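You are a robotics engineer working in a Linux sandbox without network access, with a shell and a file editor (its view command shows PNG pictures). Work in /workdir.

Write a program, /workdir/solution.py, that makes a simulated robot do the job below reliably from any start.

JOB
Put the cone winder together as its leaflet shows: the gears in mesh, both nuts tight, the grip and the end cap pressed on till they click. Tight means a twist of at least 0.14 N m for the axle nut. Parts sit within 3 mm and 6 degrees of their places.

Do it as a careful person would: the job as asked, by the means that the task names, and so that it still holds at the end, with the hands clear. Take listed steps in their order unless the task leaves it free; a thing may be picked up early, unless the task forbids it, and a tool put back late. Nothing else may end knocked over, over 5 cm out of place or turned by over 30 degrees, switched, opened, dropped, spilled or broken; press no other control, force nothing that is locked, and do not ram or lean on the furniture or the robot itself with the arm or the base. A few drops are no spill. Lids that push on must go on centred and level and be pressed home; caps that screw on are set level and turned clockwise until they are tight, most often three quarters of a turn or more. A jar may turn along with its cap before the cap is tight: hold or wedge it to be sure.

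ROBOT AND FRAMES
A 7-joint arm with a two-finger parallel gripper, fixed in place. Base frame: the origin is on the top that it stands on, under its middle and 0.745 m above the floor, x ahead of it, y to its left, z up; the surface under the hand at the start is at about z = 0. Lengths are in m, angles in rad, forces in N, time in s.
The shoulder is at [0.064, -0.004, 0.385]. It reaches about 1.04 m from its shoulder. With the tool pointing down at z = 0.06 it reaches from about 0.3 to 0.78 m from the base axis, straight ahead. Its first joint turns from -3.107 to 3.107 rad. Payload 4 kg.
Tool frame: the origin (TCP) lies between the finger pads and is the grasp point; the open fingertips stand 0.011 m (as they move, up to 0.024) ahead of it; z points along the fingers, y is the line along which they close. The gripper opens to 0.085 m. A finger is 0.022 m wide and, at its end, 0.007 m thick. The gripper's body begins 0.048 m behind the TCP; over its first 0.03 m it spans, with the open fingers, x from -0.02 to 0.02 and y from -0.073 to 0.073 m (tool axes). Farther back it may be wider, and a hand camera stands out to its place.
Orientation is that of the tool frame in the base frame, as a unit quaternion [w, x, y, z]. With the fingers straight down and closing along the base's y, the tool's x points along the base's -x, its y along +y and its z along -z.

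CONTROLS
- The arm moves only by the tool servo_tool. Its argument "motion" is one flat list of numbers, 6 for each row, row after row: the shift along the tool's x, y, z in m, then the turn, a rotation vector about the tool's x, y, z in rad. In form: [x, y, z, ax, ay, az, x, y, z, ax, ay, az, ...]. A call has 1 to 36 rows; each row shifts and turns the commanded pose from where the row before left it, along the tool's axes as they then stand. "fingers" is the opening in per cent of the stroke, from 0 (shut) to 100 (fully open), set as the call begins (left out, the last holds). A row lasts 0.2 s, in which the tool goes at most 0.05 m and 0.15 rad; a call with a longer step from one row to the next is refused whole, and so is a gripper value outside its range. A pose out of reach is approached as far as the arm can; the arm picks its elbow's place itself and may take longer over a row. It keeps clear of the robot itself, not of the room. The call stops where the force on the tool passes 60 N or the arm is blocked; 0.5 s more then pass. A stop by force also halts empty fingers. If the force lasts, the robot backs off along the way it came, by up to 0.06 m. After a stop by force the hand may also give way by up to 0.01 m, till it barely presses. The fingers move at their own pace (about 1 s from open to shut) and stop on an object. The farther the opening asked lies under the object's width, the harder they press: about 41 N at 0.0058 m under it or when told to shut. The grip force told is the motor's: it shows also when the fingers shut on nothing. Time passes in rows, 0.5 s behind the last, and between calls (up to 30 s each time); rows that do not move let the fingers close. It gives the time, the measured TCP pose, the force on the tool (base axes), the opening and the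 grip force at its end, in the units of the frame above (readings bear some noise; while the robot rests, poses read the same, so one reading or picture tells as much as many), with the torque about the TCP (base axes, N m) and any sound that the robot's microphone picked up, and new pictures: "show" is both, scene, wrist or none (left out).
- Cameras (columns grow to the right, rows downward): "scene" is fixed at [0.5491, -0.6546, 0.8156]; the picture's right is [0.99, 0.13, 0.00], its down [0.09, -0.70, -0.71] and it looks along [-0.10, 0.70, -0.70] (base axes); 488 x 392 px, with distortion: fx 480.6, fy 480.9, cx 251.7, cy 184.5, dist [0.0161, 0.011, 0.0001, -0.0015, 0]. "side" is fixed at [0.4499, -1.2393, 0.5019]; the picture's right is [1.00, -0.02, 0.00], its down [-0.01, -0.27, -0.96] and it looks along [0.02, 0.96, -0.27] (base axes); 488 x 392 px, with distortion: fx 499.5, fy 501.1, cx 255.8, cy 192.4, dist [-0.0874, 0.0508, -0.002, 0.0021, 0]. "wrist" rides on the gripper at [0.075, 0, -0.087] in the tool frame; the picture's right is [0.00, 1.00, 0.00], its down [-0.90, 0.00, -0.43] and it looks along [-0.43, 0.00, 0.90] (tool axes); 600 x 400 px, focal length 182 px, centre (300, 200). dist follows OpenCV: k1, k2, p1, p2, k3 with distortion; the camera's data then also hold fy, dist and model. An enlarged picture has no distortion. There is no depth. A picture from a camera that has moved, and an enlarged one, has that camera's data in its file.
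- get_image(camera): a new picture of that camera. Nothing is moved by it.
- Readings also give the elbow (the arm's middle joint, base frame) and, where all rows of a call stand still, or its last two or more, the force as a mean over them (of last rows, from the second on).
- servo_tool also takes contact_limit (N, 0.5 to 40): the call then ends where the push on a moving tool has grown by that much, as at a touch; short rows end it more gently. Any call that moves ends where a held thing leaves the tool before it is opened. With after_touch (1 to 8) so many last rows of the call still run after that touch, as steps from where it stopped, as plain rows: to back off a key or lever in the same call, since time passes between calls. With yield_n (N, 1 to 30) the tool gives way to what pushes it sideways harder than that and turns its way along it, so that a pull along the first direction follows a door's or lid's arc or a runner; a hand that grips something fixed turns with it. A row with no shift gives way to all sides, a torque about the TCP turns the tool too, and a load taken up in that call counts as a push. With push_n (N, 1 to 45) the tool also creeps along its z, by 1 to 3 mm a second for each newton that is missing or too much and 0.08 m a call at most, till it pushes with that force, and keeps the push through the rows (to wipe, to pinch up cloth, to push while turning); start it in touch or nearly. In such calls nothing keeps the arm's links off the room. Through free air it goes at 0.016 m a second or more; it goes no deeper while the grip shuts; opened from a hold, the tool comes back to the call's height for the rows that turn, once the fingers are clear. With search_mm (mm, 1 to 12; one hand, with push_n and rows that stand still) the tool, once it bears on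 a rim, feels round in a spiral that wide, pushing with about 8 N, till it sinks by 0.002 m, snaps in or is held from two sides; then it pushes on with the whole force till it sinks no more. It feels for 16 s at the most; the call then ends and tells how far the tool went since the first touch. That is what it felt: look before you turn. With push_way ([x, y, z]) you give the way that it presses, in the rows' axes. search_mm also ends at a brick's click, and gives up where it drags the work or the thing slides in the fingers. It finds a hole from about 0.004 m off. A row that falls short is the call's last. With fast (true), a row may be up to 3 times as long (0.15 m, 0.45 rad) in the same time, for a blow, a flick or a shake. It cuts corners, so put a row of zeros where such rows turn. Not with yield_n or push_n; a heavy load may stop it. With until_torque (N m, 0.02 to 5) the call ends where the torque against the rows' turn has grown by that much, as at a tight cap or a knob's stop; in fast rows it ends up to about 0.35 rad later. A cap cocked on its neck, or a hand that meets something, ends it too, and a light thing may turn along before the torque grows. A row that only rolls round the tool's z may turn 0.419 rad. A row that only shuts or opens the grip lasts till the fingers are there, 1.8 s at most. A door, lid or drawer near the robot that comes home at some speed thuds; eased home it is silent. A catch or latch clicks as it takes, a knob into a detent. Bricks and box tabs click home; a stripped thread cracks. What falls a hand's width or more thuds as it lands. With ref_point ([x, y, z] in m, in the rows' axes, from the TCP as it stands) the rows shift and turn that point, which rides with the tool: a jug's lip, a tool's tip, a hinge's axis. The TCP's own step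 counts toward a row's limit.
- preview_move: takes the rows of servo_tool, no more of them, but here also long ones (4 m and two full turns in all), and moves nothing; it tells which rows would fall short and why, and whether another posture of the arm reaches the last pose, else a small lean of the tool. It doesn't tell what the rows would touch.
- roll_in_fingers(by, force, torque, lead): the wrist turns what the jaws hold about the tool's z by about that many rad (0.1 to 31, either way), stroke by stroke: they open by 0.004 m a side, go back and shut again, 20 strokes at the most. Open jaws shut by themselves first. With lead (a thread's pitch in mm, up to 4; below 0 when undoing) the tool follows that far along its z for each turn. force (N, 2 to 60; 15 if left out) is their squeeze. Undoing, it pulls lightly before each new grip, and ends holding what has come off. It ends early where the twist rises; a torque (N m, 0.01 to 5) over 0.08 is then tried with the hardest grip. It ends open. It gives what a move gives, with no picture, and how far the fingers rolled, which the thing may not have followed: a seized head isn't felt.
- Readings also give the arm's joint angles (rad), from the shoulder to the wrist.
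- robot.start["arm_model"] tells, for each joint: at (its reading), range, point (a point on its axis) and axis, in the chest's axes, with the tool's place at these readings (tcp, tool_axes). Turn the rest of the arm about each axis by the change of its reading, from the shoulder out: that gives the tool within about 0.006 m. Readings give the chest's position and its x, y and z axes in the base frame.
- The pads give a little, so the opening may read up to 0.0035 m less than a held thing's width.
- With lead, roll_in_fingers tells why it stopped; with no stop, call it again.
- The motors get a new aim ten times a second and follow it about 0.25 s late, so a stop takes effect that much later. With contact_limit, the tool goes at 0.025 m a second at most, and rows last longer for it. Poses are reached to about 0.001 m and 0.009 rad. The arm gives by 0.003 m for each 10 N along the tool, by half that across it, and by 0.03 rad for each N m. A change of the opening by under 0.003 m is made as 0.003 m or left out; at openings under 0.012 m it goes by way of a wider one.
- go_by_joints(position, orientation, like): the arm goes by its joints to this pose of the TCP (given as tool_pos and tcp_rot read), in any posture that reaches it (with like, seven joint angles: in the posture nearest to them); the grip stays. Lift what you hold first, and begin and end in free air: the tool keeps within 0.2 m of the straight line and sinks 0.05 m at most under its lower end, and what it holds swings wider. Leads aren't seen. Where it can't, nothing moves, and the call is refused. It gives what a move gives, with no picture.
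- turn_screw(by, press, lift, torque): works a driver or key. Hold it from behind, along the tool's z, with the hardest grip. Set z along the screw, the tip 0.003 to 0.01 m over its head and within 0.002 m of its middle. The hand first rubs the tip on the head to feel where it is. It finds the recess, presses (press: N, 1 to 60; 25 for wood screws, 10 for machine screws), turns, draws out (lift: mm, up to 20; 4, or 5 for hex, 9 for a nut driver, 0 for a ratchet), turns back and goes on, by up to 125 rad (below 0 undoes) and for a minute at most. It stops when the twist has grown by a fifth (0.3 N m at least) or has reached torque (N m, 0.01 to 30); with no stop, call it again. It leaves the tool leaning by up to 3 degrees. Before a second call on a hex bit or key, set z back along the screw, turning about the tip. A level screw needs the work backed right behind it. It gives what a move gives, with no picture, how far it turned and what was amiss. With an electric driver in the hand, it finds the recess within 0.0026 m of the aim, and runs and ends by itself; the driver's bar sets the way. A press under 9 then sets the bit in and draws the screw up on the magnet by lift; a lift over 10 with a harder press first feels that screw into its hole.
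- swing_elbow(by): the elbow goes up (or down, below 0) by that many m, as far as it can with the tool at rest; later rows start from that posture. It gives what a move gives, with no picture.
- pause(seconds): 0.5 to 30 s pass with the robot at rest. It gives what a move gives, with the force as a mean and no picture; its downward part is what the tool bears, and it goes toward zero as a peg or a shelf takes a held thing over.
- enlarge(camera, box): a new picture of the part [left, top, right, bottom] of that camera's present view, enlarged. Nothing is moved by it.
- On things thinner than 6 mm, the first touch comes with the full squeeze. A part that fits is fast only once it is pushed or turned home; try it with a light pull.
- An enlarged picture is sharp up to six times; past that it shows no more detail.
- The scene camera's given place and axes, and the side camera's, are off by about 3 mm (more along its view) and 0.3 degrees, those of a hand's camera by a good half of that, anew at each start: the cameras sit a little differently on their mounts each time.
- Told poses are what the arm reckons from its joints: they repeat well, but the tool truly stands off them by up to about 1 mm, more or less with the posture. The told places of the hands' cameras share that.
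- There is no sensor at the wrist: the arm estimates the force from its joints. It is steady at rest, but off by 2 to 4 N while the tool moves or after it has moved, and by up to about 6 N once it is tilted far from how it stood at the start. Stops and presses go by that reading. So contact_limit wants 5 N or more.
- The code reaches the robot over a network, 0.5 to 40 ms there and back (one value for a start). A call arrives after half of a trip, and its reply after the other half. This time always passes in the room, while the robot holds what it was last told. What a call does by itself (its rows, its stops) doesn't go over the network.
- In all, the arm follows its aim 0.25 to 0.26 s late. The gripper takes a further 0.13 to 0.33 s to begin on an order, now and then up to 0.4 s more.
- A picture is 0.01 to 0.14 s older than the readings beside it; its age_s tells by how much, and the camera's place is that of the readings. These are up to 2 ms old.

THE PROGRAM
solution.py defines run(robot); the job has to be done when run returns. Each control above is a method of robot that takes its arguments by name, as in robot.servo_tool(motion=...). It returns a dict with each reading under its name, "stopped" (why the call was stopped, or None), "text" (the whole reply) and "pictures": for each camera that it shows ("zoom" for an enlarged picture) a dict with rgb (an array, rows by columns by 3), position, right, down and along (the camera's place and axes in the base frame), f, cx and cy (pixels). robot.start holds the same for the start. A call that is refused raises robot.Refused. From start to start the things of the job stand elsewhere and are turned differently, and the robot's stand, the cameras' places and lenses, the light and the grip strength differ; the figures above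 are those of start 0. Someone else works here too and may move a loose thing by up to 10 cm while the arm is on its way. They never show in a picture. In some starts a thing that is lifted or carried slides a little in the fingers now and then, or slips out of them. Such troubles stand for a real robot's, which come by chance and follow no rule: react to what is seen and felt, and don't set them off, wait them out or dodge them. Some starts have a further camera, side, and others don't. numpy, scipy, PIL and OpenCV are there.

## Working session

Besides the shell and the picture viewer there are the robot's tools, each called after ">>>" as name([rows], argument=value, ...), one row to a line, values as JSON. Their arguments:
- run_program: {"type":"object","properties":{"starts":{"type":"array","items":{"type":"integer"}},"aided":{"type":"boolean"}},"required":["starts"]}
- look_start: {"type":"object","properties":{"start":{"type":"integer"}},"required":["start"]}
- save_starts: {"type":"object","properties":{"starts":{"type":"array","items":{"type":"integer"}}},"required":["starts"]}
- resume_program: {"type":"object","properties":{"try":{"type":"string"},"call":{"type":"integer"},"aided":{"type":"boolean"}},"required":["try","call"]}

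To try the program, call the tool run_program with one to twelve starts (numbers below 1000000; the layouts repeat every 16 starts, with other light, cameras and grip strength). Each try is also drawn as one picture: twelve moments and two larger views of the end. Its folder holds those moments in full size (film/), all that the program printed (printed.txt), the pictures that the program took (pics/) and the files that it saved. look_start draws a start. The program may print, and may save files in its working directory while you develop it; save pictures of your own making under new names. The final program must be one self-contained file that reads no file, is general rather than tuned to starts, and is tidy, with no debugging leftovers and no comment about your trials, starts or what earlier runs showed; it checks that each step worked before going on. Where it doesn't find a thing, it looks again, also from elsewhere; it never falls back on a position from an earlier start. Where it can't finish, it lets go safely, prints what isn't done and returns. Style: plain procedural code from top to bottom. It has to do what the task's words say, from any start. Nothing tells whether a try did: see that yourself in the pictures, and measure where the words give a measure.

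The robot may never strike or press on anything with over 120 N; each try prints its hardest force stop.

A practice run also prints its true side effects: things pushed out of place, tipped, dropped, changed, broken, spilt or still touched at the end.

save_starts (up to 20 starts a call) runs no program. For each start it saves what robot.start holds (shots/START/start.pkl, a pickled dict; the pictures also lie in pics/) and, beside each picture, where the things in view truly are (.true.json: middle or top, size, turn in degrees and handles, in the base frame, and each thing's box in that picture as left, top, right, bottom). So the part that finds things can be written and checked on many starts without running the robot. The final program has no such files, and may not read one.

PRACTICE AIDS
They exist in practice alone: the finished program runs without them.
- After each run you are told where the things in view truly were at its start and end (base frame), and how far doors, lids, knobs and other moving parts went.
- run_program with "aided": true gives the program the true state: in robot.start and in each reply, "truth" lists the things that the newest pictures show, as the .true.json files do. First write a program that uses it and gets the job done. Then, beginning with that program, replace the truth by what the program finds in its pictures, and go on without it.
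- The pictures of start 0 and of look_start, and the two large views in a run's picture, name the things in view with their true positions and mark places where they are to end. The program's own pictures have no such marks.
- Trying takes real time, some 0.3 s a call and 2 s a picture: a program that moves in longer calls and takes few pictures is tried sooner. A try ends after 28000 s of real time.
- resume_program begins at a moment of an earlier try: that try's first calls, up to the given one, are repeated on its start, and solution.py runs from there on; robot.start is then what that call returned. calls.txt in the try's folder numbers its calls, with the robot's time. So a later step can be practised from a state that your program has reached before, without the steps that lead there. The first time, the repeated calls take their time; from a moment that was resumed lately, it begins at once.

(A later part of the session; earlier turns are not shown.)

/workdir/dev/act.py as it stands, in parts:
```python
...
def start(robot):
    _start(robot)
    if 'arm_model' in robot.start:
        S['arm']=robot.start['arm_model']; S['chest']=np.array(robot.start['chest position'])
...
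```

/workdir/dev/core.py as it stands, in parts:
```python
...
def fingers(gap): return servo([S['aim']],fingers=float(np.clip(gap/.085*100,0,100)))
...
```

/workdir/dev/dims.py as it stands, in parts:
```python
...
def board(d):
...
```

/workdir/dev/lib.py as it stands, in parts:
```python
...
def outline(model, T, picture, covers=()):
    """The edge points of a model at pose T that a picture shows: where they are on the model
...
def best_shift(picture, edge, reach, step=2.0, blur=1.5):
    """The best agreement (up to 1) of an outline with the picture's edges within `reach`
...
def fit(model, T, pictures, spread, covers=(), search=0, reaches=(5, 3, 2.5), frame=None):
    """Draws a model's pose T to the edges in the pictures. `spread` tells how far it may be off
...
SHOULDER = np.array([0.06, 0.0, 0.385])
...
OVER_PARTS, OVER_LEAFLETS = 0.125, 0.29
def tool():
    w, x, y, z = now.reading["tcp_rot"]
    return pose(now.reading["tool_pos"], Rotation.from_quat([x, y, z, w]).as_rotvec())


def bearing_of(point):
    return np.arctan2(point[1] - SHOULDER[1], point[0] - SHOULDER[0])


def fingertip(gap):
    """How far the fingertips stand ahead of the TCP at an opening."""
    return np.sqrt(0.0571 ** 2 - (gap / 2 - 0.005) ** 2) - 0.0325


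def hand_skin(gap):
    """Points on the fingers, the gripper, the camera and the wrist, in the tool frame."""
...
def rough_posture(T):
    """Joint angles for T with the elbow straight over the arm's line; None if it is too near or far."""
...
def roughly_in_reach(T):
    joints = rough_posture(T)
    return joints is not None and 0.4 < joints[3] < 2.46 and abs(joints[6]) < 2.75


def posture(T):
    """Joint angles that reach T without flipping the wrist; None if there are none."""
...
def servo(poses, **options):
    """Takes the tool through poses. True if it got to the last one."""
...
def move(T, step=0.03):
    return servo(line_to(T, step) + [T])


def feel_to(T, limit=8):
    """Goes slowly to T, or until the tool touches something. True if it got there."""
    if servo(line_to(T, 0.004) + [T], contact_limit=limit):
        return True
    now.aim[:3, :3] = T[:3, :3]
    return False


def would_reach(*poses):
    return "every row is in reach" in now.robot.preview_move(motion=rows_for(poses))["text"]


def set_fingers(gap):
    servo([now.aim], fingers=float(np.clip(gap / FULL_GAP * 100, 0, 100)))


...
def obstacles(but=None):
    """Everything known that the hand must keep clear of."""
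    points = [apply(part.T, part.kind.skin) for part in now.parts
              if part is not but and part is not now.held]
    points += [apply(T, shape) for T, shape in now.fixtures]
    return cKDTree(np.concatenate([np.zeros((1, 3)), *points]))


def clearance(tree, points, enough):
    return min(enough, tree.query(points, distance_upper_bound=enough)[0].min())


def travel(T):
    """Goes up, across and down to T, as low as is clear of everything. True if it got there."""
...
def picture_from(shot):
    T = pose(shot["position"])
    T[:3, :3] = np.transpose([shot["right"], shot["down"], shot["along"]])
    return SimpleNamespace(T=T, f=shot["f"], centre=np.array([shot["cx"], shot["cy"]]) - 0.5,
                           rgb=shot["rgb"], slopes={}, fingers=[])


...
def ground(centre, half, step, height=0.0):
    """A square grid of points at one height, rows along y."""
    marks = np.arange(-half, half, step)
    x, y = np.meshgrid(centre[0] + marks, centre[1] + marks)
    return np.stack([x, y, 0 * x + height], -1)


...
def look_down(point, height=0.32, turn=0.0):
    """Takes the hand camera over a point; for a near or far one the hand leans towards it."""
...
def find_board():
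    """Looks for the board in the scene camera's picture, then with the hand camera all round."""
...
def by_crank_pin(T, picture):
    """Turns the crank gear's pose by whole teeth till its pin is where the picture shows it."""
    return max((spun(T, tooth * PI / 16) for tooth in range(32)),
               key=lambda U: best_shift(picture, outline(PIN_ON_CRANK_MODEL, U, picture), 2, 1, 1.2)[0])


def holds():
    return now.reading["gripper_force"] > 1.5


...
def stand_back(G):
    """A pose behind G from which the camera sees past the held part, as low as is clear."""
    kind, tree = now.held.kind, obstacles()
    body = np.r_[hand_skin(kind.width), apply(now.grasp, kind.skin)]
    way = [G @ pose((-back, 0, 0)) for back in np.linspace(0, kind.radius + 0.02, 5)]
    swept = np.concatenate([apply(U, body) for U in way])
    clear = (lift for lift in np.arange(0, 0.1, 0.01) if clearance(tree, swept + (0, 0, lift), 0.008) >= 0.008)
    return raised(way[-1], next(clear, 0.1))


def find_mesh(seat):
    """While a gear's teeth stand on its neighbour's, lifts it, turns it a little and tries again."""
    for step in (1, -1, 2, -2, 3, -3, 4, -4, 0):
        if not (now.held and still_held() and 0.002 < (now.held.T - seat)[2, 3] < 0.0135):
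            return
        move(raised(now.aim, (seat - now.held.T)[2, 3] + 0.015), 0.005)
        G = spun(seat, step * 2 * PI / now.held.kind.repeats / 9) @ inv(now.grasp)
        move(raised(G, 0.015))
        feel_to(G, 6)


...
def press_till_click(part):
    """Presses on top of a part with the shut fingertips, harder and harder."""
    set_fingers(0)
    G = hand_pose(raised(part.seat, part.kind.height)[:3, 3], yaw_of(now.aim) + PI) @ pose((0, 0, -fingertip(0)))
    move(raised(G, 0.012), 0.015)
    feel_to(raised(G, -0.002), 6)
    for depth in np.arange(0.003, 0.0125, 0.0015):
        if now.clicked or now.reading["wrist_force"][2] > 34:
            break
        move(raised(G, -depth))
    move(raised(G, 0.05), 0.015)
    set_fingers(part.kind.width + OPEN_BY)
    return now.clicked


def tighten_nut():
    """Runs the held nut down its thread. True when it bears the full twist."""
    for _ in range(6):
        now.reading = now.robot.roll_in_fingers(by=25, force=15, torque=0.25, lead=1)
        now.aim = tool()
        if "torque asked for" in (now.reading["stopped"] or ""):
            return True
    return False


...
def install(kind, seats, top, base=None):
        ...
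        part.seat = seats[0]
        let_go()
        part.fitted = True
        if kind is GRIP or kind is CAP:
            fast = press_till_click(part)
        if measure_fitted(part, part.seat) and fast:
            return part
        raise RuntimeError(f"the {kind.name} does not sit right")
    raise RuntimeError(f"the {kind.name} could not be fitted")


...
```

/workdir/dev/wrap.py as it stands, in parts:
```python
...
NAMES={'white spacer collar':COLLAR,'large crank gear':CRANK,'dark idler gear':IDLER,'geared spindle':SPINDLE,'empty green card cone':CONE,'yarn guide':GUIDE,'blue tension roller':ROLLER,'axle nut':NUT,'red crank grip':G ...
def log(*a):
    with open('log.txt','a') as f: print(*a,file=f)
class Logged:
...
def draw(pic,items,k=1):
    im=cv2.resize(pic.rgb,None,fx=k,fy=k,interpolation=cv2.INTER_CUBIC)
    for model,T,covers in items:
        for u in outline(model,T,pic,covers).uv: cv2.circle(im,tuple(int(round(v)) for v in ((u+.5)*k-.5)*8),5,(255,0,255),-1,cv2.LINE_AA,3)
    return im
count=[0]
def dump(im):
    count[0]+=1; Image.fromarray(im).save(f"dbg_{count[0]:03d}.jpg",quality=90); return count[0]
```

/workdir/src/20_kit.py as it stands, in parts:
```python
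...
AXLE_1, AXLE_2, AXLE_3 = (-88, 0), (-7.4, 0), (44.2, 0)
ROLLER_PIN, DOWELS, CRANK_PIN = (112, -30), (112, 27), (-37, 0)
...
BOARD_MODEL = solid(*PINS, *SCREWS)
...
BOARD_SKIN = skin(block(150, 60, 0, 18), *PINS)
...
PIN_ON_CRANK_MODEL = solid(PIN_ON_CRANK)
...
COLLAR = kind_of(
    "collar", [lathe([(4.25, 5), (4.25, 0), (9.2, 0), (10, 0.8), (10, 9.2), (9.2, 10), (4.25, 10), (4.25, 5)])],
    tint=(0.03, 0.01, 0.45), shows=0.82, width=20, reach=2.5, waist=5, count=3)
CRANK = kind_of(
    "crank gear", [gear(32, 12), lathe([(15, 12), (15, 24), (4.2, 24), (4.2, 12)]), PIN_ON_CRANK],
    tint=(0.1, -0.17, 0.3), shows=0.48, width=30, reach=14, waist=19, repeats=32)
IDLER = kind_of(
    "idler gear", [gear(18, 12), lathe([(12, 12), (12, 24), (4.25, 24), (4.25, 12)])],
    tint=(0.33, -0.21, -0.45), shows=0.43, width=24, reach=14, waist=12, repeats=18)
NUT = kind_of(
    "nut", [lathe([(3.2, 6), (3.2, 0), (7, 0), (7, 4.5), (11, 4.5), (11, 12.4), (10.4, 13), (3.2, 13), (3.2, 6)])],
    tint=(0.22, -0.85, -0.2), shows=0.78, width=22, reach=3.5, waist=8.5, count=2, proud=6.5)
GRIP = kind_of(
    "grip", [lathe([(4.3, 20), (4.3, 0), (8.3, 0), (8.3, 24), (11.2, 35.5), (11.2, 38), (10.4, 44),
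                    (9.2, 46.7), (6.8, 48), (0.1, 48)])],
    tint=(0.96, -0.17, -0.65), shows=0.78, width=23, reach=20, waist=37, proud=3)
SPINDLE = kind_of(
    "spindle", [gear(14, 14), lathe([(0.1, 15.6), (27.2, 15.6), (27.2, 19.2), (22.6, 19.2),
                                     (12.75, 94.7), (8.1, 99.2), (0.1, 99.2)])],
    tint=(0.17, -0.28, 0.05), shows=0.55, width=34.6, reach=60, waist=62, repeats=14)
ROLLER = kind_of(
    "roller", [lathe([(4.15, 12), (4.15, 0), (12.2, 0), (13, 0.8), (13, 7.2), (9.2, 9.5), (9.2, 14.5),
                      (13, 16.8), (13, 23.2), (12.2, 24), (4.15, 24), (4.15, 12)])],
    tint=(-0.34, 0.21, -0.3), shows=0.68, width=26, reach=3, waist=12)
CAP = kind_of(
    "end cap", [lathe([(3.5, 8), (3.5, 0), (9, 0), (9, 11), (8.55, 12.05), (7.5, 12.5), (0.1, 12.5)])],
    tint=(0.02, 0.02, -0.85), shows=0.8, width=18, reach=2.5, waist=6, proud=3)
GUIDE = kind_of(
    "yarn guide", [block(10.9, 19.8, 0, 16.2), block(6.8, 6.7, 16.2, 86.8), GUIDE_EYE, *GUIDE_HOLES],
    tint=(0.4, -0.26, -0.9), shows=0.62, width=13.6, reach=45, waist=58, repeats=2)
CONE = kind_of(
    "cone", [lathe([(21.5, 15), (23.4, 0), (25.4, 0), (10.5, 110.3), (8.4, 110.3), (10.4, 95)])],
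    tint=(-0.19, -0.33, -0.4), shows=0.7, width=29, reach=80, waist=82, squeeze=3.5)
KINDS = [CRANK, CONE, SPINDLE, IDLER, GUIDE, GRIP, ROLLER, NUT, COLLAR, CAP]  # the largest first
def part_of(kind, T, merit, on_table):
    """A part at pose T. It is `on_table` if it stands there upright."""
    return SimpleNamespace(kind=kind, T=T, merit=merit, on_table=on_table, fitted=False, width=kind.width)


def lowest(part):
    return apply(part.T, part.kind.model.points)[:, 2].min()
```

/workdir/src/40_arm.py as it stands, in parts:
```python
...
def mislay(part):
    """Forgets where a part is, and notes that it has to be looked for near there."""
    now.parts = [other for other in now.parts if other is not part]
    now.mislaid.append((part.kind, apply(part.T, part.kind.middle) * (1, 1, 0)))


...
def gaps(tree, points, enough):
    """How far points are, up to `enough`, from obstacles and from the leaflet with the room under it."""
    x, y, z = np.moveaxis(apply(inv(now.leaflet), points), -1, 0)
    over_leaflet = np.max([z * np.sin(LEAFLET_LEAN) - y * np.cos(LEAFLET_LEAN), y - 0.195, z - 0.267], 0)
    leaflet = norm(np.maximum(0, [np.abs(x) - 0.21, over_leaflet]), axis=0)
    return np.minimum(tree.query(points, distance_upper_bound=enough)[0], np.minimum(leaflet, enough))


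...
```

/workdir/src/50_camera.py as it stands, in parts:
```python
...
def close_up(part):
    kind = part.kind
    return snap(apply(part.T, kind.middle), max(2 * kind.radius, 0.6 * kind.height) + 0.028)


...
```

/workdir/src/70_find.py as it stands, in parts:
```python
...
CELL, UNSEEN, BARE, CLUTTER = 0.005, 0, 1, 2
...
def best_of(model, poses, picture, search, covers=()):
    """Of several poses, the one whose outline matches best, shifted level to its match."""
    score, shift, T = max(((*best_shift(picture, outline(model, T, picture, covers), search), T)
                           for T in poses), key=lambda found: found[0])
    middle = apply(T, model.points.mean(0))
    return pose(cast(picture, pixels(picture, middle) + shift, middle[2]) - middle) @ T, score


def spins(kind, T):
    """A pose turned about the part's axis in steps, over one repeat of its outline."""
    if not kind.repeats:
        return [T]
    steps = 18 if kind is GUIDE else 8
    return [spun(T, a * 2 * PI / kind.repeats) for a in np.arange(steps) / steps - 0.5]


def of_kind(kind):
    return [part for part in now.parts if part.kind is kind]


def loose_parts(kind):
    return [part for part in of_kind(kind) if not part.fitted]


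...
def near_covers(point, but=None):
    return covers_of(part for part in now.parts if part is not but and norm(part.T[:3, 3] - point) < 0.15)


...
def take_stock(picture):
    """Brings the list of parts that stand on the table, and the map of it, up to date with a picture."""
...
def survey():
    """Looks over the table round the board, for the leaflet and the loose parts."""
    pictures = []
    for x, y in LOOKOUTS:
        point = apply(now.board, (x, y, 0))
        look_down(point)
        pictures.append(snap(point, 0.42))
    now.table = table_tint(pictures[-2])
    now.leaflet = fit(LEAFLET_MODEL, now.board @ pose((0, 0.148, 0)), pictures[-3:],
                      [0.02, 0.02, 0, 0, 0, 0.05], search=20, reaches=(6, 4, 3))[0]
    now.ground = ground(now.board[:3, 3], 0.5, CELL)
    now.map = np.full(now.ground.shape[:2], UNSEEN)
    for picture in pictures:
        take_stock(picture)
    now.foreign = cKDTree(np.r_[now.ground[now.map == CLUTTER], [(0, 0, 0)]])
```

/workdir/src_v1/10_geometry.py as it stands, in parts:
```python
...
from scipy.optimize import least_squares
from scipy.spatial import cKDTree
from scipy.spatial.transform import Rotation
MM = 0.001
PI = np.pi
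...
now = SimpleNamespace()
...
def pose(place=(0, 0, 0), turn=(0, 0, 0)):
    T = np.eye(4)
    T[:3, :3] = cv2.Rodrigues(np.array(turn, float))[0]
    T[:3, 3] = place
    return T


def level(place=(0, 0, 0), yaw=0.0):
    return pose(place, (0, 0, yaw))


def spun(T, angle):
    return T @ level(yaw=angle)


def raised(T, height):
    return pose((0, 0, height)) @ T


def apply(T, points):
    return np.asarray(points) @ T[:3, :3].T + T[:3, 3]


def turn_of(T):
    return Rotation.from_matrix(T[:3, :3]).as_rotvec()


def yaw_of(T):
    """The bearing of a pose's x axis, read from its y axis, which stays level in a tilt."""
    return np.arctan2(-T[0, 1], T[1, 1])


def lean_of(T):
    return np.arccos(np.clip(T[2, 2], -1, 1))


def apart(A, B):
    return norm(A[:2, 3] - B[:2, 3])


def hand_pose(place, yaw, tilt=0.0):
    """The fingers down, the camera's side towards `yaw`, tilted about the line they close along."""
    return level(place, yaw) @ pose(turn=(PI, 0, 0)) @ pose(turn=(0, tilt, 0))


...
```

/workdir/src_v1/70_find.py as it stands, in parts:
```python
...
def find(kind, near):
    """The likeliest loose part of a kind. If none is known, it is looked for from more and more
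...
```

```bash
cd /workdir; sed -i 's/waist=37, proud=3/waist=37, proud=1.5/; s/waist=6, proud=3/waist=6, proud=1.5/' src/20_kit.py
cat > src/80_handle.py <<'E'


# ---------------------------------------------------------------- picking up and setting down

OPEN_BY, PAD = 0.014, 0.011  # how much wider than a part the fingers open; half a pad's width
TILTS = (0, -0.25, 0.25, -0.4, 0.4, -0.55, 0.55, -0.7, 0.7, 0.85, 1.0)
ALL_ROUND = np.radians(np.arange(0, 360, 6))


def has_fallen(part):
    return lean_of(part.T) > 0.7


def top_grasp(kind, T, yaw, tilt=0.0):
    """The hand's pose for holding a part from its top. A tilted hand takes a low part near the
    lower corner of its pads."""
    corner = np.clip(0.02 * tilt, -0.006, 0.006) * (kind.height - kind.reach < 0.012)
    height = kind.reach + (PAD - abs(corner)) * abs(np.sin(tilt)) * (kind.reach < 0.016)
    return T @ hand_pose((0, 0, height), yaw, tilt) @ pose((corner, 0, -fingertip(kind.width)))


def top_yaws(kind, tilt):
    """The fingers close on flats of the crank gear's hub, beside its pin, and beside the guide's eye."""
    if kind is CRANK:
        return np.radians([-36, 0, 36, 144, 180, 216])
    if kind is GUIDE:
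        return np.radians([90, 270] if abs(tilt) < 0.5 else [0, 90, 180, 270])
    return ALL_ROUND


def fallen_grasp(part, yaw, tilt):
    """The hand's pose for holding a fallen part by its waist."""
    corner = np.clip(0.005 * tilt, -0.003, 0.003)
    x, y, z = apply(part.T, (0, 0, part.kind.waist))
    z = max(z - 0.006, lowest(part) + 0.0025 + (PAD - abs(corner)) * abs(np.sin(tilt)))
    return hand_pose((x, y, z), yaw, tilt) @ pose((corner, 0, -fingertip(part.width)))


def way_down(part, grasp):
    """How the hand best puts down a part that it holds so: upright if it can, else on its side, else
    as it is. Gives a cost, and the hand's pose with the part over the origin."""
    kind, choices = part.kind, []
    body = hand_skin(part.width + OPEN_BY)
    square = spun(grasp, np.arctan2(-grasp[1, 0], grasp[1, 1]))
    for lean in (0, PI / 2, -PI / 2, PI) if abs(grasp[1, 2]) < 0.7 else ():
        choices.append((abs(lean), pose(turn=(0, lean, 0)) @ inv(square)))
    for cost, G in choices + [(4, hand_pose((0, 0, 0), 0))]:
        G = pose(-apply(G @ grasp, kind.middle)) @ G
        foot, finger = apply(G @ grasp, kind.skin)[:, 2].min(), apply(G, body)[:, 2].min() - 0.002
        if cost == 4 or (foot - finger < 0.008 and -0.9 < np.arctan2(G[2, 0], -G[2, 2]) < 1.3):
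            return cost, raised(G, -min(foot, finger))


def over(G, kind):
    """The hand's pose above G from where it looks before it goes down."""
    return raised(G, max(0.15 - G[2, 3], kind.height - kind.reach + 0.03))


def ranked(hands, part, worth=lambda G: 0.0):
    """Those of the hand's poses that it can reach and has room in, the best first. Poses like one
    that has failed before come last."""
    tree = obstacles(but=None if has_fallen(part) else part)
    body, found = hand_skin(part.width + OPEN_BY), []
    clutter = now.ground[now.map == CLUTTER]
    clutter = cKDTree(np.concatenate([np.zeros((1, 3)), *(clutter + (0, 0, z) for z in (0.01, 0.03, 0.05))]))
    for G in hands:
        if roughly_in_reach(G) and roughly_in_reach(raised(G, max(0, 0.19 - G[2, 3]))):
            points = apply(G, body)
            room = clearance(tree, points, 0.02)
            if room > 0.002 and points[:, 2].min() > 0.001:
                joints = rough_posture(G)
                near_base, stretched = max(0.0, joints[3] - 2.1), max(0.0, 0.75 - joints[3])
                failures = sum(apart(G, F) < 0.02 and norm(turn_of(G @ inv(F))) < 0.3 for F in now.failed)
                merit = (50 * room + 500 * min(room, 0.006) + 60 * clearance(clutter, points, 0.02)
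                         - (0.15 + 3 * near_base) * abs(joints[6]) - 4 * (near_base + stretched + failures))
                found.append((merit + worth(G), G))
    return [G for _, G in sorted(found, key=lambda choice: -choice[0])]


def grasps(part, seats):
    """The ways to take a loose part, the best first. A standing part is best taken straight down and
    so that it can be seated, a fallen one so that it can be stood up."""
    kind, T = part.kind, part.T
    if has_fallen(part):
        along = np.arctan2(T[1, 2], T[0, 2])
        yaws = ALL_ROUND if lean_of(T) > 2.9 else (along, along + PI)
        hands = [fallen_grasp(part, yaw, tilt) for tilt in TILTS for yaw in yaws]
        hands += [fallen_grasp(part, along + side * PI / 2, 0) for side in (-1, 1) if kind.height < part.width]
    else:
        hands = [top_grasp(kind, T, yaw, tilt) for tilt in TILTS for yaw in top_yaws(kind, tilt)]
    hands += [G @ pose((aside, 0, 0)) for G in hands if G[2, 2] < -0.99 for aside in (-0.006, 0.006)]
    tree, body = obstacles(but=part), hand_skin(part.width + OPEN_BY)

    def worth(G):
        grasp = inv(G) @ T
        tilt, aside = PI - lean_of(grasp), abs(apply(grasp, (0, 0, kind.waist))[0])
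        if has_fallen(part):
            return -4 * way_down(part, grasp)[0] - (PI - lean_of(G)) - 100 * aside
        if tilt > 0.1:
            return -2 - 3 * tilt
        if len(seats) > 2:
            return -300 * aside
        return -300 * aside + max((200 * clearance(tree, apply(H, body), 0.008) if roughly_in_reach(H) else -1.0
                                   for H in (seat @ inv(grasp) for seat in seats)), default=0.0)

    return ranked([G for G in hands if abs(G[2, 1]) < 0.27 and part.width < 0.07], part, worth)


def go_over(hands, kind):
    """Goes above the first of the hand's poses that the arm can get down to, and returns it."""
    tried = []
    for G in hands:
        if len(tried) < 6 and all(norm(turn_of(G @ inv(H))) > 0.14 or apart(G, H) > 0.03 for H in tried):
            tried.append(G)
            if travel(over(G, kind)) and would_reach(G):
                return G
    return None


def measure_loose(part):
    """Measures a loose part closely, with all around it. False if it isn't where it was."""
    kind, spin = part.kind, 0.1 * (part.kind.repeats > 0)
    take_stock(snap(part.T[:3, 3], 0.26))
    if part.on_table:
        there = [other for other in loose_parts(kind) if apart(other.T, part.T) < 0.012]
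        if not there:
            return False
        now.parts = [part if other is there[0] else other for other in now.parts]
        part.T, spread = there[0].T, [0.003, 0.003, 0, 0, 0, spin]
    else:
        spread = [0.002, 0.002, 0, 0, 0, spin * (not has_fallen(part))]
    picture, covers = close_up(part), near_covers(part.T[:3, 3], part)
    T = best_of(kind.model, spins(kind, part.T) if part.on_table else [part.T], picture, 16, covers)[0]
    part.T, score, _ = fit(kind.model, T, [picture], spread, covers)
    if kind is CRANK:
        part.T = by_crank_pin(part.T, picture)
    if kind is COLLAR and part.on_table and fit(NUT.model, T, [picture], spread, covers)[1] > score:
        part.kind, part.width = NUT, NUT.width  # a nut that shines looks white
    elif score < 0.5 * kind.shows:
        mislay(part)
    return score > 0.5 * kind.shows and part.kind is kind


def width_between_pads(part, G):
    x, y, z = apply(inv(G) @ part.T, part.kind.model.points).T
    between = (np.abs(x) < PAD) & (z > -0.012) & (z < fingertip(part.width))
    return np.ptp(y[between]) if has_fallen(part) and between.any() else part.width


def pick_up(part, seats=()):
    """Takes a loose part. True if it is in the fingers."""
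    kind = part.kind
    set_fingers(part.width + OPEN_BY)
    hands = grasps(part, seats)
    if not (hands and travel(over(hands[0], kind)) or look_down(part.T[:3, 3])):
        return False
    G = go_over(grasps(part, seats), kind) if measure_loose(part) else None
    if G is None:
        return False
    if move(raised(G, kind.height - kind.reach + 0.012)) and (feel_to(G, 10) or feel_to(G, 6)):
        width = width_between_pads(part, G)
        set_fingers(width - kind.squeeze)
        if holds() and abs(now.reading["finger_gap"] - width) < 0.004:
            now.held, now.grasp = part, inv(tool()) @ part.T
            now.grasp[1, 3] -= apply(now.grasp, kind.middle)[1]
            part.on_table, part.width = False, width
            measure_held(slid=False)
            move(raised(now.aim, 0.05), 0.015)
            return True
        set_fingers(part.width + OPEN_BY)
        mislay(part)
    now.failed.append(G)
    move(over(G, kind))
    return False


def measure_held(slid=True):
    """Measures how the part sits in the fingers, in which it may have slid or swung. True if it shows well."""
    part, kind = now.held, now.held.kind
    part.T = tool() @ now.grasp
    picture = close_up(part)
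    pads = tool() @ pose(apply(now.grasp, (0, 0, kind.waist)))
    tapered = kind in (GRIP, SPINDLE, CONE)
    spread = [0.001 - 0.0008 * slid, 0.001, 0.003 * slid, 0.03 if tapered else 0.003, 0.03, 0.03 * (kind.repeats > 0)]

    def likeliest(poses):
        return max(poses, key=lambda T: best_shift(picture, outline(kind.model, T, picture), 6)[0])

    def swung(T, turn):
        return pads @ pose(turn=turn) @ inv(pads) @ T

    def in_step(T):
        return likeliest(spins(kind, T)) if kind.repeats > 2 else T

    T, score, _ = fit(kind.model, in_step(part.T), [picture], spread, search=12, frame=pads)
    if slid:
        U = in_step(likeliest([raised(part.T, -slide) for slide in np.arange(-0.004, 0.02, 0.002)]))
        U = likeliest([swung(U, (0, pitch, 0)) for pitch in np.arange(-0.48, 0.5, 0.06)])
        U = likeliest([swung(U, (roll * tapered, 0, 0)) for roll in np.arange(-0.16, 0.17, 0.04)])
        U, other_score, _ = fit(kind.model, U, [picture], spread, search=12, frame=pads)
        T, score = (U, other_score) if other_score > score + 0.05 else (T, score)
    part.score = score
    if score > 0.5 * kind.shows:
        part.T, now.grasp = T, inv(tool()) @ T
    return score > 0.5 * kind.shows


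def let_go():
    """Opens the fingers and takes them up, clear of the part."""
    part, now.held = now.held, None
    set_fingers(part.width + OPEN_BY - 0.002)
    move(over(now.aim, part.kind))


def free_spots(kind):
    """Bare places on the table, well in reach and with room round them, each with its merit."""
    distance = norm((now.ground - SHOULDER)[..., :2], axis=-1)
    room = cv2.distanceTransform(np.uint8(now.map == BARE), cv2.DIST_L2, 5) * CELL
    room = np.minimum(room, gaps(obstacles(), now.ground + (0, 0, 0.01), 0.2)) - kind.radius
    merit = 40 * np.minimum(room, 0.07) - 15 * np.abs(distance - 0.49) - 100 * ~(now.tabletop & (room > 0.02))
    spots = []
    while len(spots) < 14 and merit.max() > -50:
        cell = np.unravel_index(np.argmax(merit), merit.shape)
        spots.append((now.ground[cell], merit[cell]))
        merit[norm(now.ground - now.ground[cell], axis=-1) < 0.05] = -100
    return spots


def set_down():
    """Puts the held part on a free spot of the table, upright if the hand can turn so far."""
    part, kind = now.held, now.held.kind
    measure_held()
    for _ in range(4):
        spots, down = free_spots(kind), way_down(part, now.grasp)[1]

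        def spot_of(G):
            return min(spots, key=lambda spot: norm(spot[0] - apply(G @ now.grasp, kind.middle)))

        hands = [level(spot, yaw) @ down for spot, _ in spots for yaw in ALL_ROUND[::2]]
        G = go_over(ranked(hands, part, lambda G: spot_of(G)[1] - 2 * abs(rough_posture(G)[6])), kind)
        if G is None:
            continue
        spot = spot_of(G)[0]
        take_stock(snap(spot, 0.26))
        measure_held()
        G = level(spot, yaw_of(G) - yaw_of(way_down(part, now.grasp)[1])) @ way_down(part, now.grasp)[1]
        if clearance(obstacles(), apply(G @ now.grasp, kind.skin), 0.02) > 0.01 and would_reach(G):
            move(raised(G, 0.025))
            feel_to(raised(G, -0.002), 6)
            let_go()
            mislay(part)
            return
        now.failed.append(G)
    raise RuntimeError(f"there is no room to put the {kind.name} down")


def make_room(part):
    """Moves the nearest loose part away from one that the hand can't get at."""
    others = [other for other in now.parts if other is not part and not other.fitted]
    other = min(others, key=lambda other: apart(other.T, part.T), default=None)
    if other and apart(other.T, part.T) < other.kind.radius + 0.08 and pick_up(other):
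        set_down()
E
cat > src/85_fit.py <<'E'


# ---------------------------------------------------------------- fitting parts to their pins

def on_board(at, height, yaw=0.0):
    return now.board @ level(np.r_[at, height] * MM, yaw)


def seats_for(step):
    """The poses in which a step's part may end. A gear's teeth fall between those of the gear before it."""
    kind, seat = step.kind, on_board(step.pin, step.seat)
    if kind is CRANK:
        return [seat]
    if kind is GUIDE:
        return [seat, spun(seat, PI)]
    if kind is IDLER or kind is SPINDLE:
        gear_before = of_kind(step.after)[0]
        turn = PI + (PI - step.after.repeats * yaw_of(inv(now.board) @ gear_before.T)) / kind.repeats
        return [spun(seat, turn + tooth * 2 * PI / kind.repeats) for tooth in range(kind.repeats)]
    if kind is GRIP:
        seat = level(apply(of_kind(CRANK)[0].T, np.r_[step.pin, 0] * MM) * (1, 1, 0) + (0, 0, step.seat * MM))
    return [spun(seat, yaw) for yaw in ALL_ROUND]


def above_seat(part, step):
    """How far a part stands above its seat; infinite if it is not on its pin."""
    seat = seats_for(step)[0]
    return (part.T - seat)[2, 3] if apart(part.T, seat) < 0.005 and lean_of(part.T) < 0.15 else np.inf


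def pin_shift(step, top):
    """How far the top of a step's pin stands from where it is thought to be."""
    base = of_kind(step.after)[0] if step.kind in (GRIP, CONE) else None
    model = PIN_ON_CRANK_MODEL if step.kind is GRIP else base.kind.model if base else BOARD_MODEL
    T, picture = base.T if base else now.board, snap(top - (0, 0, 0.008), 0.06)
    seen, score, _ = fit(model, T, [picture], [0.001, 0.001, 0.0002], near_covers(top, base), search=8)
    return pose((seen - T)[:3, 3] * (score > 0.3))


def stand_back(G):
    """A pose behind G from which the camera sees past the held part, as low as is clear."""
    kind, tree = now.held.kind, obstacles()
    body = np.r_[hand_skin(kind.width), apply(now.grasp, kind.skin)]
    way = [G @ pose((-back, 0, 0)) for back in np.linspace(0, kind.radius + 0.02, 5)]
    swept = np.concatenate([apply(U, body) for U in way])
    clear = (lift for lift in np.arange(0, 0.1, 0.01) if clearance(tree, swept + (0, 0, lift), 0.008) >= 0.008)
    return raised(way[-1], next(clear, 0.1))


def find_mesh(seat):
    """While a gear's teeth stand on its neighbour's, lifts it, turns it a little and tries again."""
    for step in (1, -1, 2, -2, 3, -3, 4, -4, 0):
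        if not 0.003 < (now.held.T - seat)[2, 3] < 0.0145:
            return
        move(raised(now.aim, (seat - now.held.T)[2, 3] + 0.015), 0.005)
        G = spun(seat, step * 2 * PI / now.held.kind.repeats / 9) @ inv(now.grasp)
        move(raised(G, 0.015))
        feel_to(G, 6)


def lower_on(step):
    """Carries the held part to its pin and lowers it. True if it came down to its seat; if not,
    it is drawn off the pin again."""
    part, kind = now.held, now.held.kind
    hands = ranked([seat @ inv(now.grasp) for seat in seats_for(step)], part)
    if not hands:
        return False
    seat = hands[0] @ now.grasp
    clear = (step.top - step.seat) * MM
    back = stand_back(raised(hands[0], clear + 0.012))
    if not travel(raised(back, max(0.0, OVER_PARTS - (back @ now.grasp)[2, 3]))):
        return False
    take_stock(snap(seat[:3, 3], 0.26))
    move(stand_back(raised(hands[0], clear + 0.012)))
    seat = pin_shift(step, raised(seat, clear)[:3, 3]) @ seat
    if not measure_held() or lean_of(now.grasp) < PI - 0.2:
        return False
    G, meshes = seat @ inv(now.grasp), kind is IDLER or kind is SPINDLE
    move(raised(G, max(now.aim[2, 3] - G[2, 3], clear + 0.008)))
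    move(raised(G, clear + 0.003), 0.015)
    feel_to(G)
    if (part.T - seat)[2, 3] > kind.proud + 0.002:
        measure_held()
    if (part.T - seat)[2, 3] > (0.0135 if meshes else kind.proud + 0.002):
        servo([now.aim] * 2, push_n=10, search_mm=3)
    if meshes:
        find_mesh(seat)
    if (part.T - seat)[2, 3] < kind.proud + 0.004:
        return True
    move(raised(now.aim, max(0.0, step.top * MM + 0.015 - part.T[2, 3])), 0.01)
    return False


def measure_on_pin(part, seat):
    """Measures a part that is thought to be at a seat. True if it shows well there."""
    kind = part.kind
    part.T = level(seat[:3, 3], yaw_of(part.T))
    picture = close_up(part)
    covers = [(BOARD_MODEL, now.board), *near_covers(seat[:3, 3], part)]
    T = level(seat[:3, 3], yaw_of(best_of(kind.model, spins(kind, part.T), picture, 6, covers)[0]))
    spread = [0.0005, 0.0005, 0.003, 0, 0, 0.05 * (kind.repeats > 0)]
    T, score, _ = fit(kind.model, T, [picture], spread, covers, search=10)
    part.score = score
    if score > 0.5 * kind.shows:
        part.T = by_crank_pin(T, picture) if kind is CRANK else T
    return score > 0.5 * kind.shows


def measure_gear(kind):
    """Measures how a fitted gear is turned."""
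    step = next(step for step in STEPS if step.kind is kind)
    measure_on_pin(of_kind(kind)[0], on_board(step.pin, step.seat))


def check(part, step, proud=0.0):
    """Looks at a part that has been left on its pin. If it doesn't show there, it has to be looked for."""
    if part.kind is GRIP:
        measure_gear(CRANK)
    part.merit = 3.0
    if not measure_on_pin(part, raised(seats_for(step)[0], proud)):
        mislay(part)


def put_on(part, step):
    """Takes a loose part to its pin and leaves it there. A part that can't go there as it is held
    is put down, to be taken afresh. False if the hand could not get hold of it."""
    if step.after in (CRANK, IDLER):
        gear_top = raised(of_kind(step.after)[0].T, 0.13)[:3, 3]
        travel(hand_pose(gear_top, bearing_of(gear_top)))
        measure_gear(step.after)
    if not pick_up(part, seats_for(step)):
        return False
    if lean_of(now.grasp) > PI - 0.1 and lower_on(step):
        let_go()
        check(part, step, part.kind.proud)
    else:
        set_down()
    return True


def press_till_click(part, seat):
    """Presses on top of a part with the shut fingertips, harder and harder. True once it has clicked."""
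    top = raised(seat, part.kind.height)[:3, 3]
    set_fingers(0)
    G = go_over(ranked([hand_pose(top, yaw) @ pose((0, 0, -fingertip(0))) for yaw in ALL_ROUND], part), part.kind)
    if G is not None:
        move(raised(G, 0.012))
        feel_to(raised(G, -0.002), 6)
        for depth in np.arange(0.003, 0.0125, 0.0015):
            if not now.clicked and now.reading["wrist_force"][2] < 34:
                move(raised(G, -depth))
        move(raised(G, 0.05), 0.015)
    set_fingers(part.width + OPEN_BY)
    return now.clicked


def tighten(nut, seat):
    """Runs a nut down its thread with the fingers. True when it bears the full twist."""
    T, tight = raised(seat, np.clip((nut.T - seat)[2, 3], 0, NUT.proud)), False
    set_fingers(NUT.width + OPEN_BY)
    G = go_over(ranked([top_grasp(NUT, T, yaw) for yaw in ALL_ROUND], nut), NUT)
    if G is None:
        return False
    if move(raised(G, 0.02)) and feel_to(G):
        for _ in range(5):
            if not tight:
                note(now.robot.roll_in_fingers(by=25, force=15, torque=0.25, lead=1))
                now.aim, tight = tool(), "torque asked for" in (now.reading["stopped"] or "")
        set_fingers(NUT.width + OPEN_BY - 0.002)
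    move(over(now.aim, NUT))
    return tight


def install(step):
    """Carries out one step, looking each time at how far it has got: the part is put on its pin,
    made fast if it has to be, and seen to sit at its seat."""
    kind, fast, misses = step.kind, not step.kind.proud, 0
    now.clicked = False
    for _ in range(24):
        part = find(kind)
        height = above_seat(part, step)
        try:
            if fast and abs(height) < 0.0035:
                part.fitted = True
                return
            if kind.proud and height < kind.proud + 0.004:
                fast = (tighten if kind is NUT else press_till_click)(part, seats_for(step)[0])
                check(part, step)
            elif not put_on(part, step):
                misses += 1
                if misses % 3 == 0:
                    make_room(part)
        except Slipped:
            move(raised(now.aim, 0.03))
    raise RuntimeError(f"the {kind.name} could not be fitted")
E
cat > src/90_run.py <<'E'


# ---------------------------------------------------------------- the job

def step_of(name, kind, pin, seat, top, after=None):
    """A step of the leaflet: a part goes over a pin whose `top` is so many mm high, down to its `seat`.
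    Its place depends on the part that it comes `after`."""
    return SimpleNamespace(name=name, kind=kind, pin=pin, seat=seat, top=top, after=after)


STEPS = [
    step_of("collar on axle 1", COLLAR, AXLE_1, 18, 64.3),
    step_of("collar on axle 2", COLLAR, AXLE_2, 18, 64.3),
    step_of("collar on axle 3", COLLAR, AXLE_3, 18, 66.8),
    step_of("crank gear", CRANK, AXLE_1, 28, 64.3),
    step_of("idler gear", IDLER, AXLE_2, 28, 64.3, after=CRANK),
    step_of("nut on axle 1", NUT, AXLE_1, 52.5, 64.3),
    step_of("nut on axle 2", NUT, AXLE_2, 52.5, 64.3),
    step_of("grip", GRIP, CRANK_PIN, 40, 64, after=CRANK),
    step_of("spindle", SPINDLE, AXLE_3, 28, 66.8, after=IDLER),
    step_of("roller", ROLLER, ROLLER_PIN, 18, 51.7),
    step_of("end cap", CAP, ROLLER_PIN, 43.7, 51.7),
    step_of("yarn guide", GUIDE, DOWELS, 18, 30.5),
    step_of("cone", CONE, AXLE_3, 47.7, 127.2, after=SPINDLE),
]


def withdraw():
    """Puts down whatever the hand still holds, and takes it up, clear of everything."""
    try:
        if now.held:
            set_down()
    except (Slipped, RuntimeError):
        if now.held:
            feel_to(raised(now.aim, -lowest(now.held)), 6)
            let_go()
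    move(raised(now.aim, max(0.0, 0.25 - now.aim[2, 3])))


def begin(robot):
    now.robot, now.reading = robot, robot.start
    now.aim, now.held, now.clicked = tool(), None, False
    now.parts, now.mislaid, now.failed = [], [], []
    now.board = now.leaflet = pose((0, 0, -1))  # out of the way until they are found
    now.mount = inv(tool()) @ picture_from(robot.start["pictures"]["wrist"]).T


def run(robot):
    begin(robot)
    to_do = list(STEPS)
    try:
        now.board = find_board()
        survey()
        while to_do:
            install(to_do[0])
            to_do.pop(0)
        print("The cone winder is put together.")
    except (RuntimeError, robot.Refused) as trouble:
        print(f"Stopped: {trouble}. Not done: {', '.join(step.name for step in to_do)}.")
    withdraw()
E
python3 - <<'E'
def sub(f,a,b):
    s=open(f).read(); assert s.count(a)==1,(f,a); open(f,'w').write(s.replace(a,b))
sub('/workdir/src/70_find.py','''    now.foreign = cKDTree(np.r_[now.ground[now.map == CLUTTER], [(0, 0, 0)]])
''','''    now.foreign = cKDTree(np.r_[now.ground[now.map == CLUTTER], [(0, 0, 0)]])
    # The table's edges aren't known, but what lies between things that stand on it is table too.
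    things = [apply(now.board, BOARD_SKIN), *(apply(part.T, part.kind.skin) for part in now.parts)]
    now.tabletop = Delaunay(np.concatenate(things)[::7, :2]).find_simplex(now.ground[..., :2]) >= 0
''')
sub('/workdir/src/10_geometry.py','import cKDTree','import Delaunay, cKDTree')
E
cat > dev/full.py <<'E'
from wrap import *
import lib,functools,traceback
def f3(v,k=1e3,n=1): return np.round(np.asarray(v)*k,n).tolist()
def brief(v):
    if isinstance(v,SimpleNamespace): return getattr(v,'name',None) or (v.kind.name if hasattr(v,'kind') else 'pic')
    if isinstance(v,np.ndarray) and v.shape==(4,4): return f"T{f3(v[:3,3])} yaw {np.degrees(yaw_of(v)):.1f} lean {np.degrees(lean_of(v)):.1f}"
    if isinstance(v,np.ndarray): return f3(v)
    if isinstance(v,list): return f"[{len(v)}]"
    if isinstance(v,tuple): return tuple(brief(u) for u in v)
    if isinstance(v,(float,np.floating)): return round(float(v),4)
    return v
def truths(kind): return [t for t in (now.robot.truth or []) if NAMES.get(t['name']) is kind]
def true_of(part):
    c=truths(part.kind)
    if not c: return ''
    m=apply(part.T,(0,0,part.kind.height/2)); t=min(c,key=lambda t:norm(t['centre']-m))
    return f"TRUE-d {f3(t['centre']-m)} yaw {t['yaw']} tilt {t['tilt']}"
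last=[None]
def traced(name,after=None):
    fn=getattr(lib,name)
    def w(*a,**k):
        b=(now.grasp.copy() if now.held else None,now.held,len(now.parts)); t=time.process_time()
        r=fn(*a,**k)
        log('##',now.robot.n,round(now.reading['clock']),name,*[brief(v) for v in a],'->',brief(r),*(after(a,r,b) if after else ()))
        return r
    setattr(lib,name,w)
_snap=lib.snap
def snap(*a): last[0]=_snap(*a); return last[0]
lib.snap=snap
def bare(p): p=SimpleNamespace(**vars(p)); p.slopes={}; return p
def state(): return dict(board=now.board,leaflet=now.leaflet,table=now.table,parts=[(p.kind.name,p.T,p.fitted,p.on_table) for p in now.parts],truth=now.robot.truth)
def shown(part,extra=None):
    n=dump(draw(last[0],[(part.kind.model,part.T,())]))
    pickle.dump((part.kind.name,part.T,bare(last[0]),now.held is part,part.fitted,now.board,extra),open(f'dbg_{n:03d}.pkl','wb')); return 'dbg',n
def a_held(a,r,b):
    p=now.held; return 'score',round(p.score,2),'grasp',f3(now.grasp[:3,3]),'d',f3((now.grasp-b[0])[:3,3]),f3(turn_of(now.grasp@inv(b[0])),57.3),true_of(p),*shown(p,(b[0],p.width))
def a_lies(a,r,b):
    kind,pics,mid=a; p=part_of(kind,r[0],r[1],False)
    n=dump(np.hstack([draw(q,[(kind.model,r[0],())])[:,100:500] for q in pics]))
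    pickle.dump((kind.name,[bare(q) for q in pics],mid,state()),open(f'lie_{n:03d}.pkl','wb'))
    return 'low',f3(lowest(p)),true_of(p),'dbg',n
_note=lib.note
def note(reading):
    p=now.held
    try: _note(reading)
    except Slipped:
        log('## LOST',now.robot.n,p.kind.name,brief(tool()),'board',f3(apply(inv(now.board),tool()[:3,3]))); print('LOST',now.robot.n,p.kind.name,f3(tool()[2,3]))
        raise
lib.note=note
traced('find_board'); traced('survey',lambda a,r,b:[p.kind.name[:4] for p in now.parts]); traced('find',lambda a,r,b:(brief(r.T),)); traced('go_over'); traced('pick_up'); traced('set_down'); traced('pin_shift')
traced('lower_on',lambda a,r,b:('left',f3(b[1].T[2,3]-a[0].seat*MM))); traced('tighten'); traced('press_till_click'); traced('mislay'); traced('make_room'); traced('how_it_lies',a_lies)
traced('inspect',lambda a,r,b:('added' if len(now.parts)>b[2] else 'no',))
traced('measure_loose',lambda a,r,b:(brief(a[0].T),true_of(a[0]),*shown(a[0])))
traced('measure_held',a_held)
traced('measure_on_pin',lambda a,r,b:('score',round(a[0].score,2),f3((a[0].T-a[1])[:3,3]),round(np.degrees(yaw_of(inv(now.board)@a[0].T)),1),true_of(a[0]),*shown(a[0])))
def run(robot):
    t=time.time()
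    try: lib.run(Logged(robot))
    except Exception: print(traceback.format_exc()[-900:])
    print('calls',now.robot.n,'sim',now.reading['clock'],'real',round(time.time()-t))
E
cat > dev/drops.py <<'E'
from full import *
import full
def one(kind,rng):
    part=lib.find(kind)
    if not lib.pick_up(part): return 'nopick'
    for _ in range(30):
        at=(rng.uniform(-.2,.2),rng.uniform(-.2,.08),0); P=apply(now.board,at)
        tilt=rng.choice([0,0,.5,.9,-.5]); G=hand_pose(P+(0,0,rng.uniform(.15,.22)),bearing_of(P)+rng.uniform(-.5,.5),tilt)
        if roughly_in_reach(G) and posture(G) is not None and lib.travel(G): break
    now.held=None; set_fingers(part.width+.02); servo([now.aim]*4); lib.mislay(part)
    now.robot.get_image(camera='scene')
    tr=[(f3(apply(inv(now.board),t['centre']),n=0),t['tilt']) for t in truths(kind)]
    log('## DROPPED',kind.name,tr); out=str(min(tr,key=lambda t:norm(np.array(t[0])[:2]/1e3-at[:2]),default=None))
    for k in range(7):
        try:
            part=lib.find(kind)
            if lean_of(part.T)<.01 and abs(part.T[2,3])<.001: part.merit=1; return out+f' ok after {k} '+true_of(part)
            if lib.pick_up(part): lib.set_down()
        except Slipped: pass
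    return out+' FAILED'
def run(robot):
    robot=Logged(robot); t=time.time(); lib.begin(robot); now.board=lib.find_board(); lib.survey()
    rng=np.random.default_rng(int(abs(now.board[0,3]*1e7))%100000)
    kinds=[KINDS[i] for i in rng.permutation(10)][:5]
    for kind in kinds:
        try: r=one(kind,rng)
        except Slipped: r='slip'
        except Exception as e: r=str(e) if isinstance(e,RuntimeError) else traceback.format_exc()[-600:]
        print(kind.name,robot.n,r); log('## RESULT',kind.name,r)
        if now.held: lib.withdraw()
    print('calls',now.robot.n,'sim',now.reading['clock'],'real',round(time.time()-t))
E
python3 build.py dev full; cd dev; python3 -c "import drops"; python3 -m pyflakes lib.py 2>&1 | head
```

```text
python3.13: No module named pyflakes
```

```bash
cd /workdir && ls && wc -l src/*.py dev/*.py
```

```text
build.py
dev
l.sh
mont.py
p.sh
pics
runs
shots
solution.py
src
src_v1
st.py
start0
tr.py
   149 src/10_geometry.py
    86 src/20_kit.py
   129 src/30_match.py
   207 src/40_arm.py
    59 src/50_camera.py
    85 src/60_board.py
   203 src/70_find.py
   122 src/75_search.py
   262 src/80_handle.py
   195 src/85_fit.py
    60 src/90_run.py
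   174 dev/act.py
    57 dev/ba0.py
    11 dev/collect.py
   141 dev/core.py
    96 dev/dims.py
    14 dev/dims2.py
    11 dev/dims3.py
    31 dev/drops.py
    17 dev/e1.py
    23 dev/e2.py
    53 dev/e3.py
    22 dev/e4.py
    14 dev/e5.py
    60 dev/full.py
  1557 dev/lib.py
    55 dev/lib0.py
    12 dev/sv.py
     7 dev/util.py
    92 dev/vis0.py
    27 dev/wrap.py
  4031 total
```

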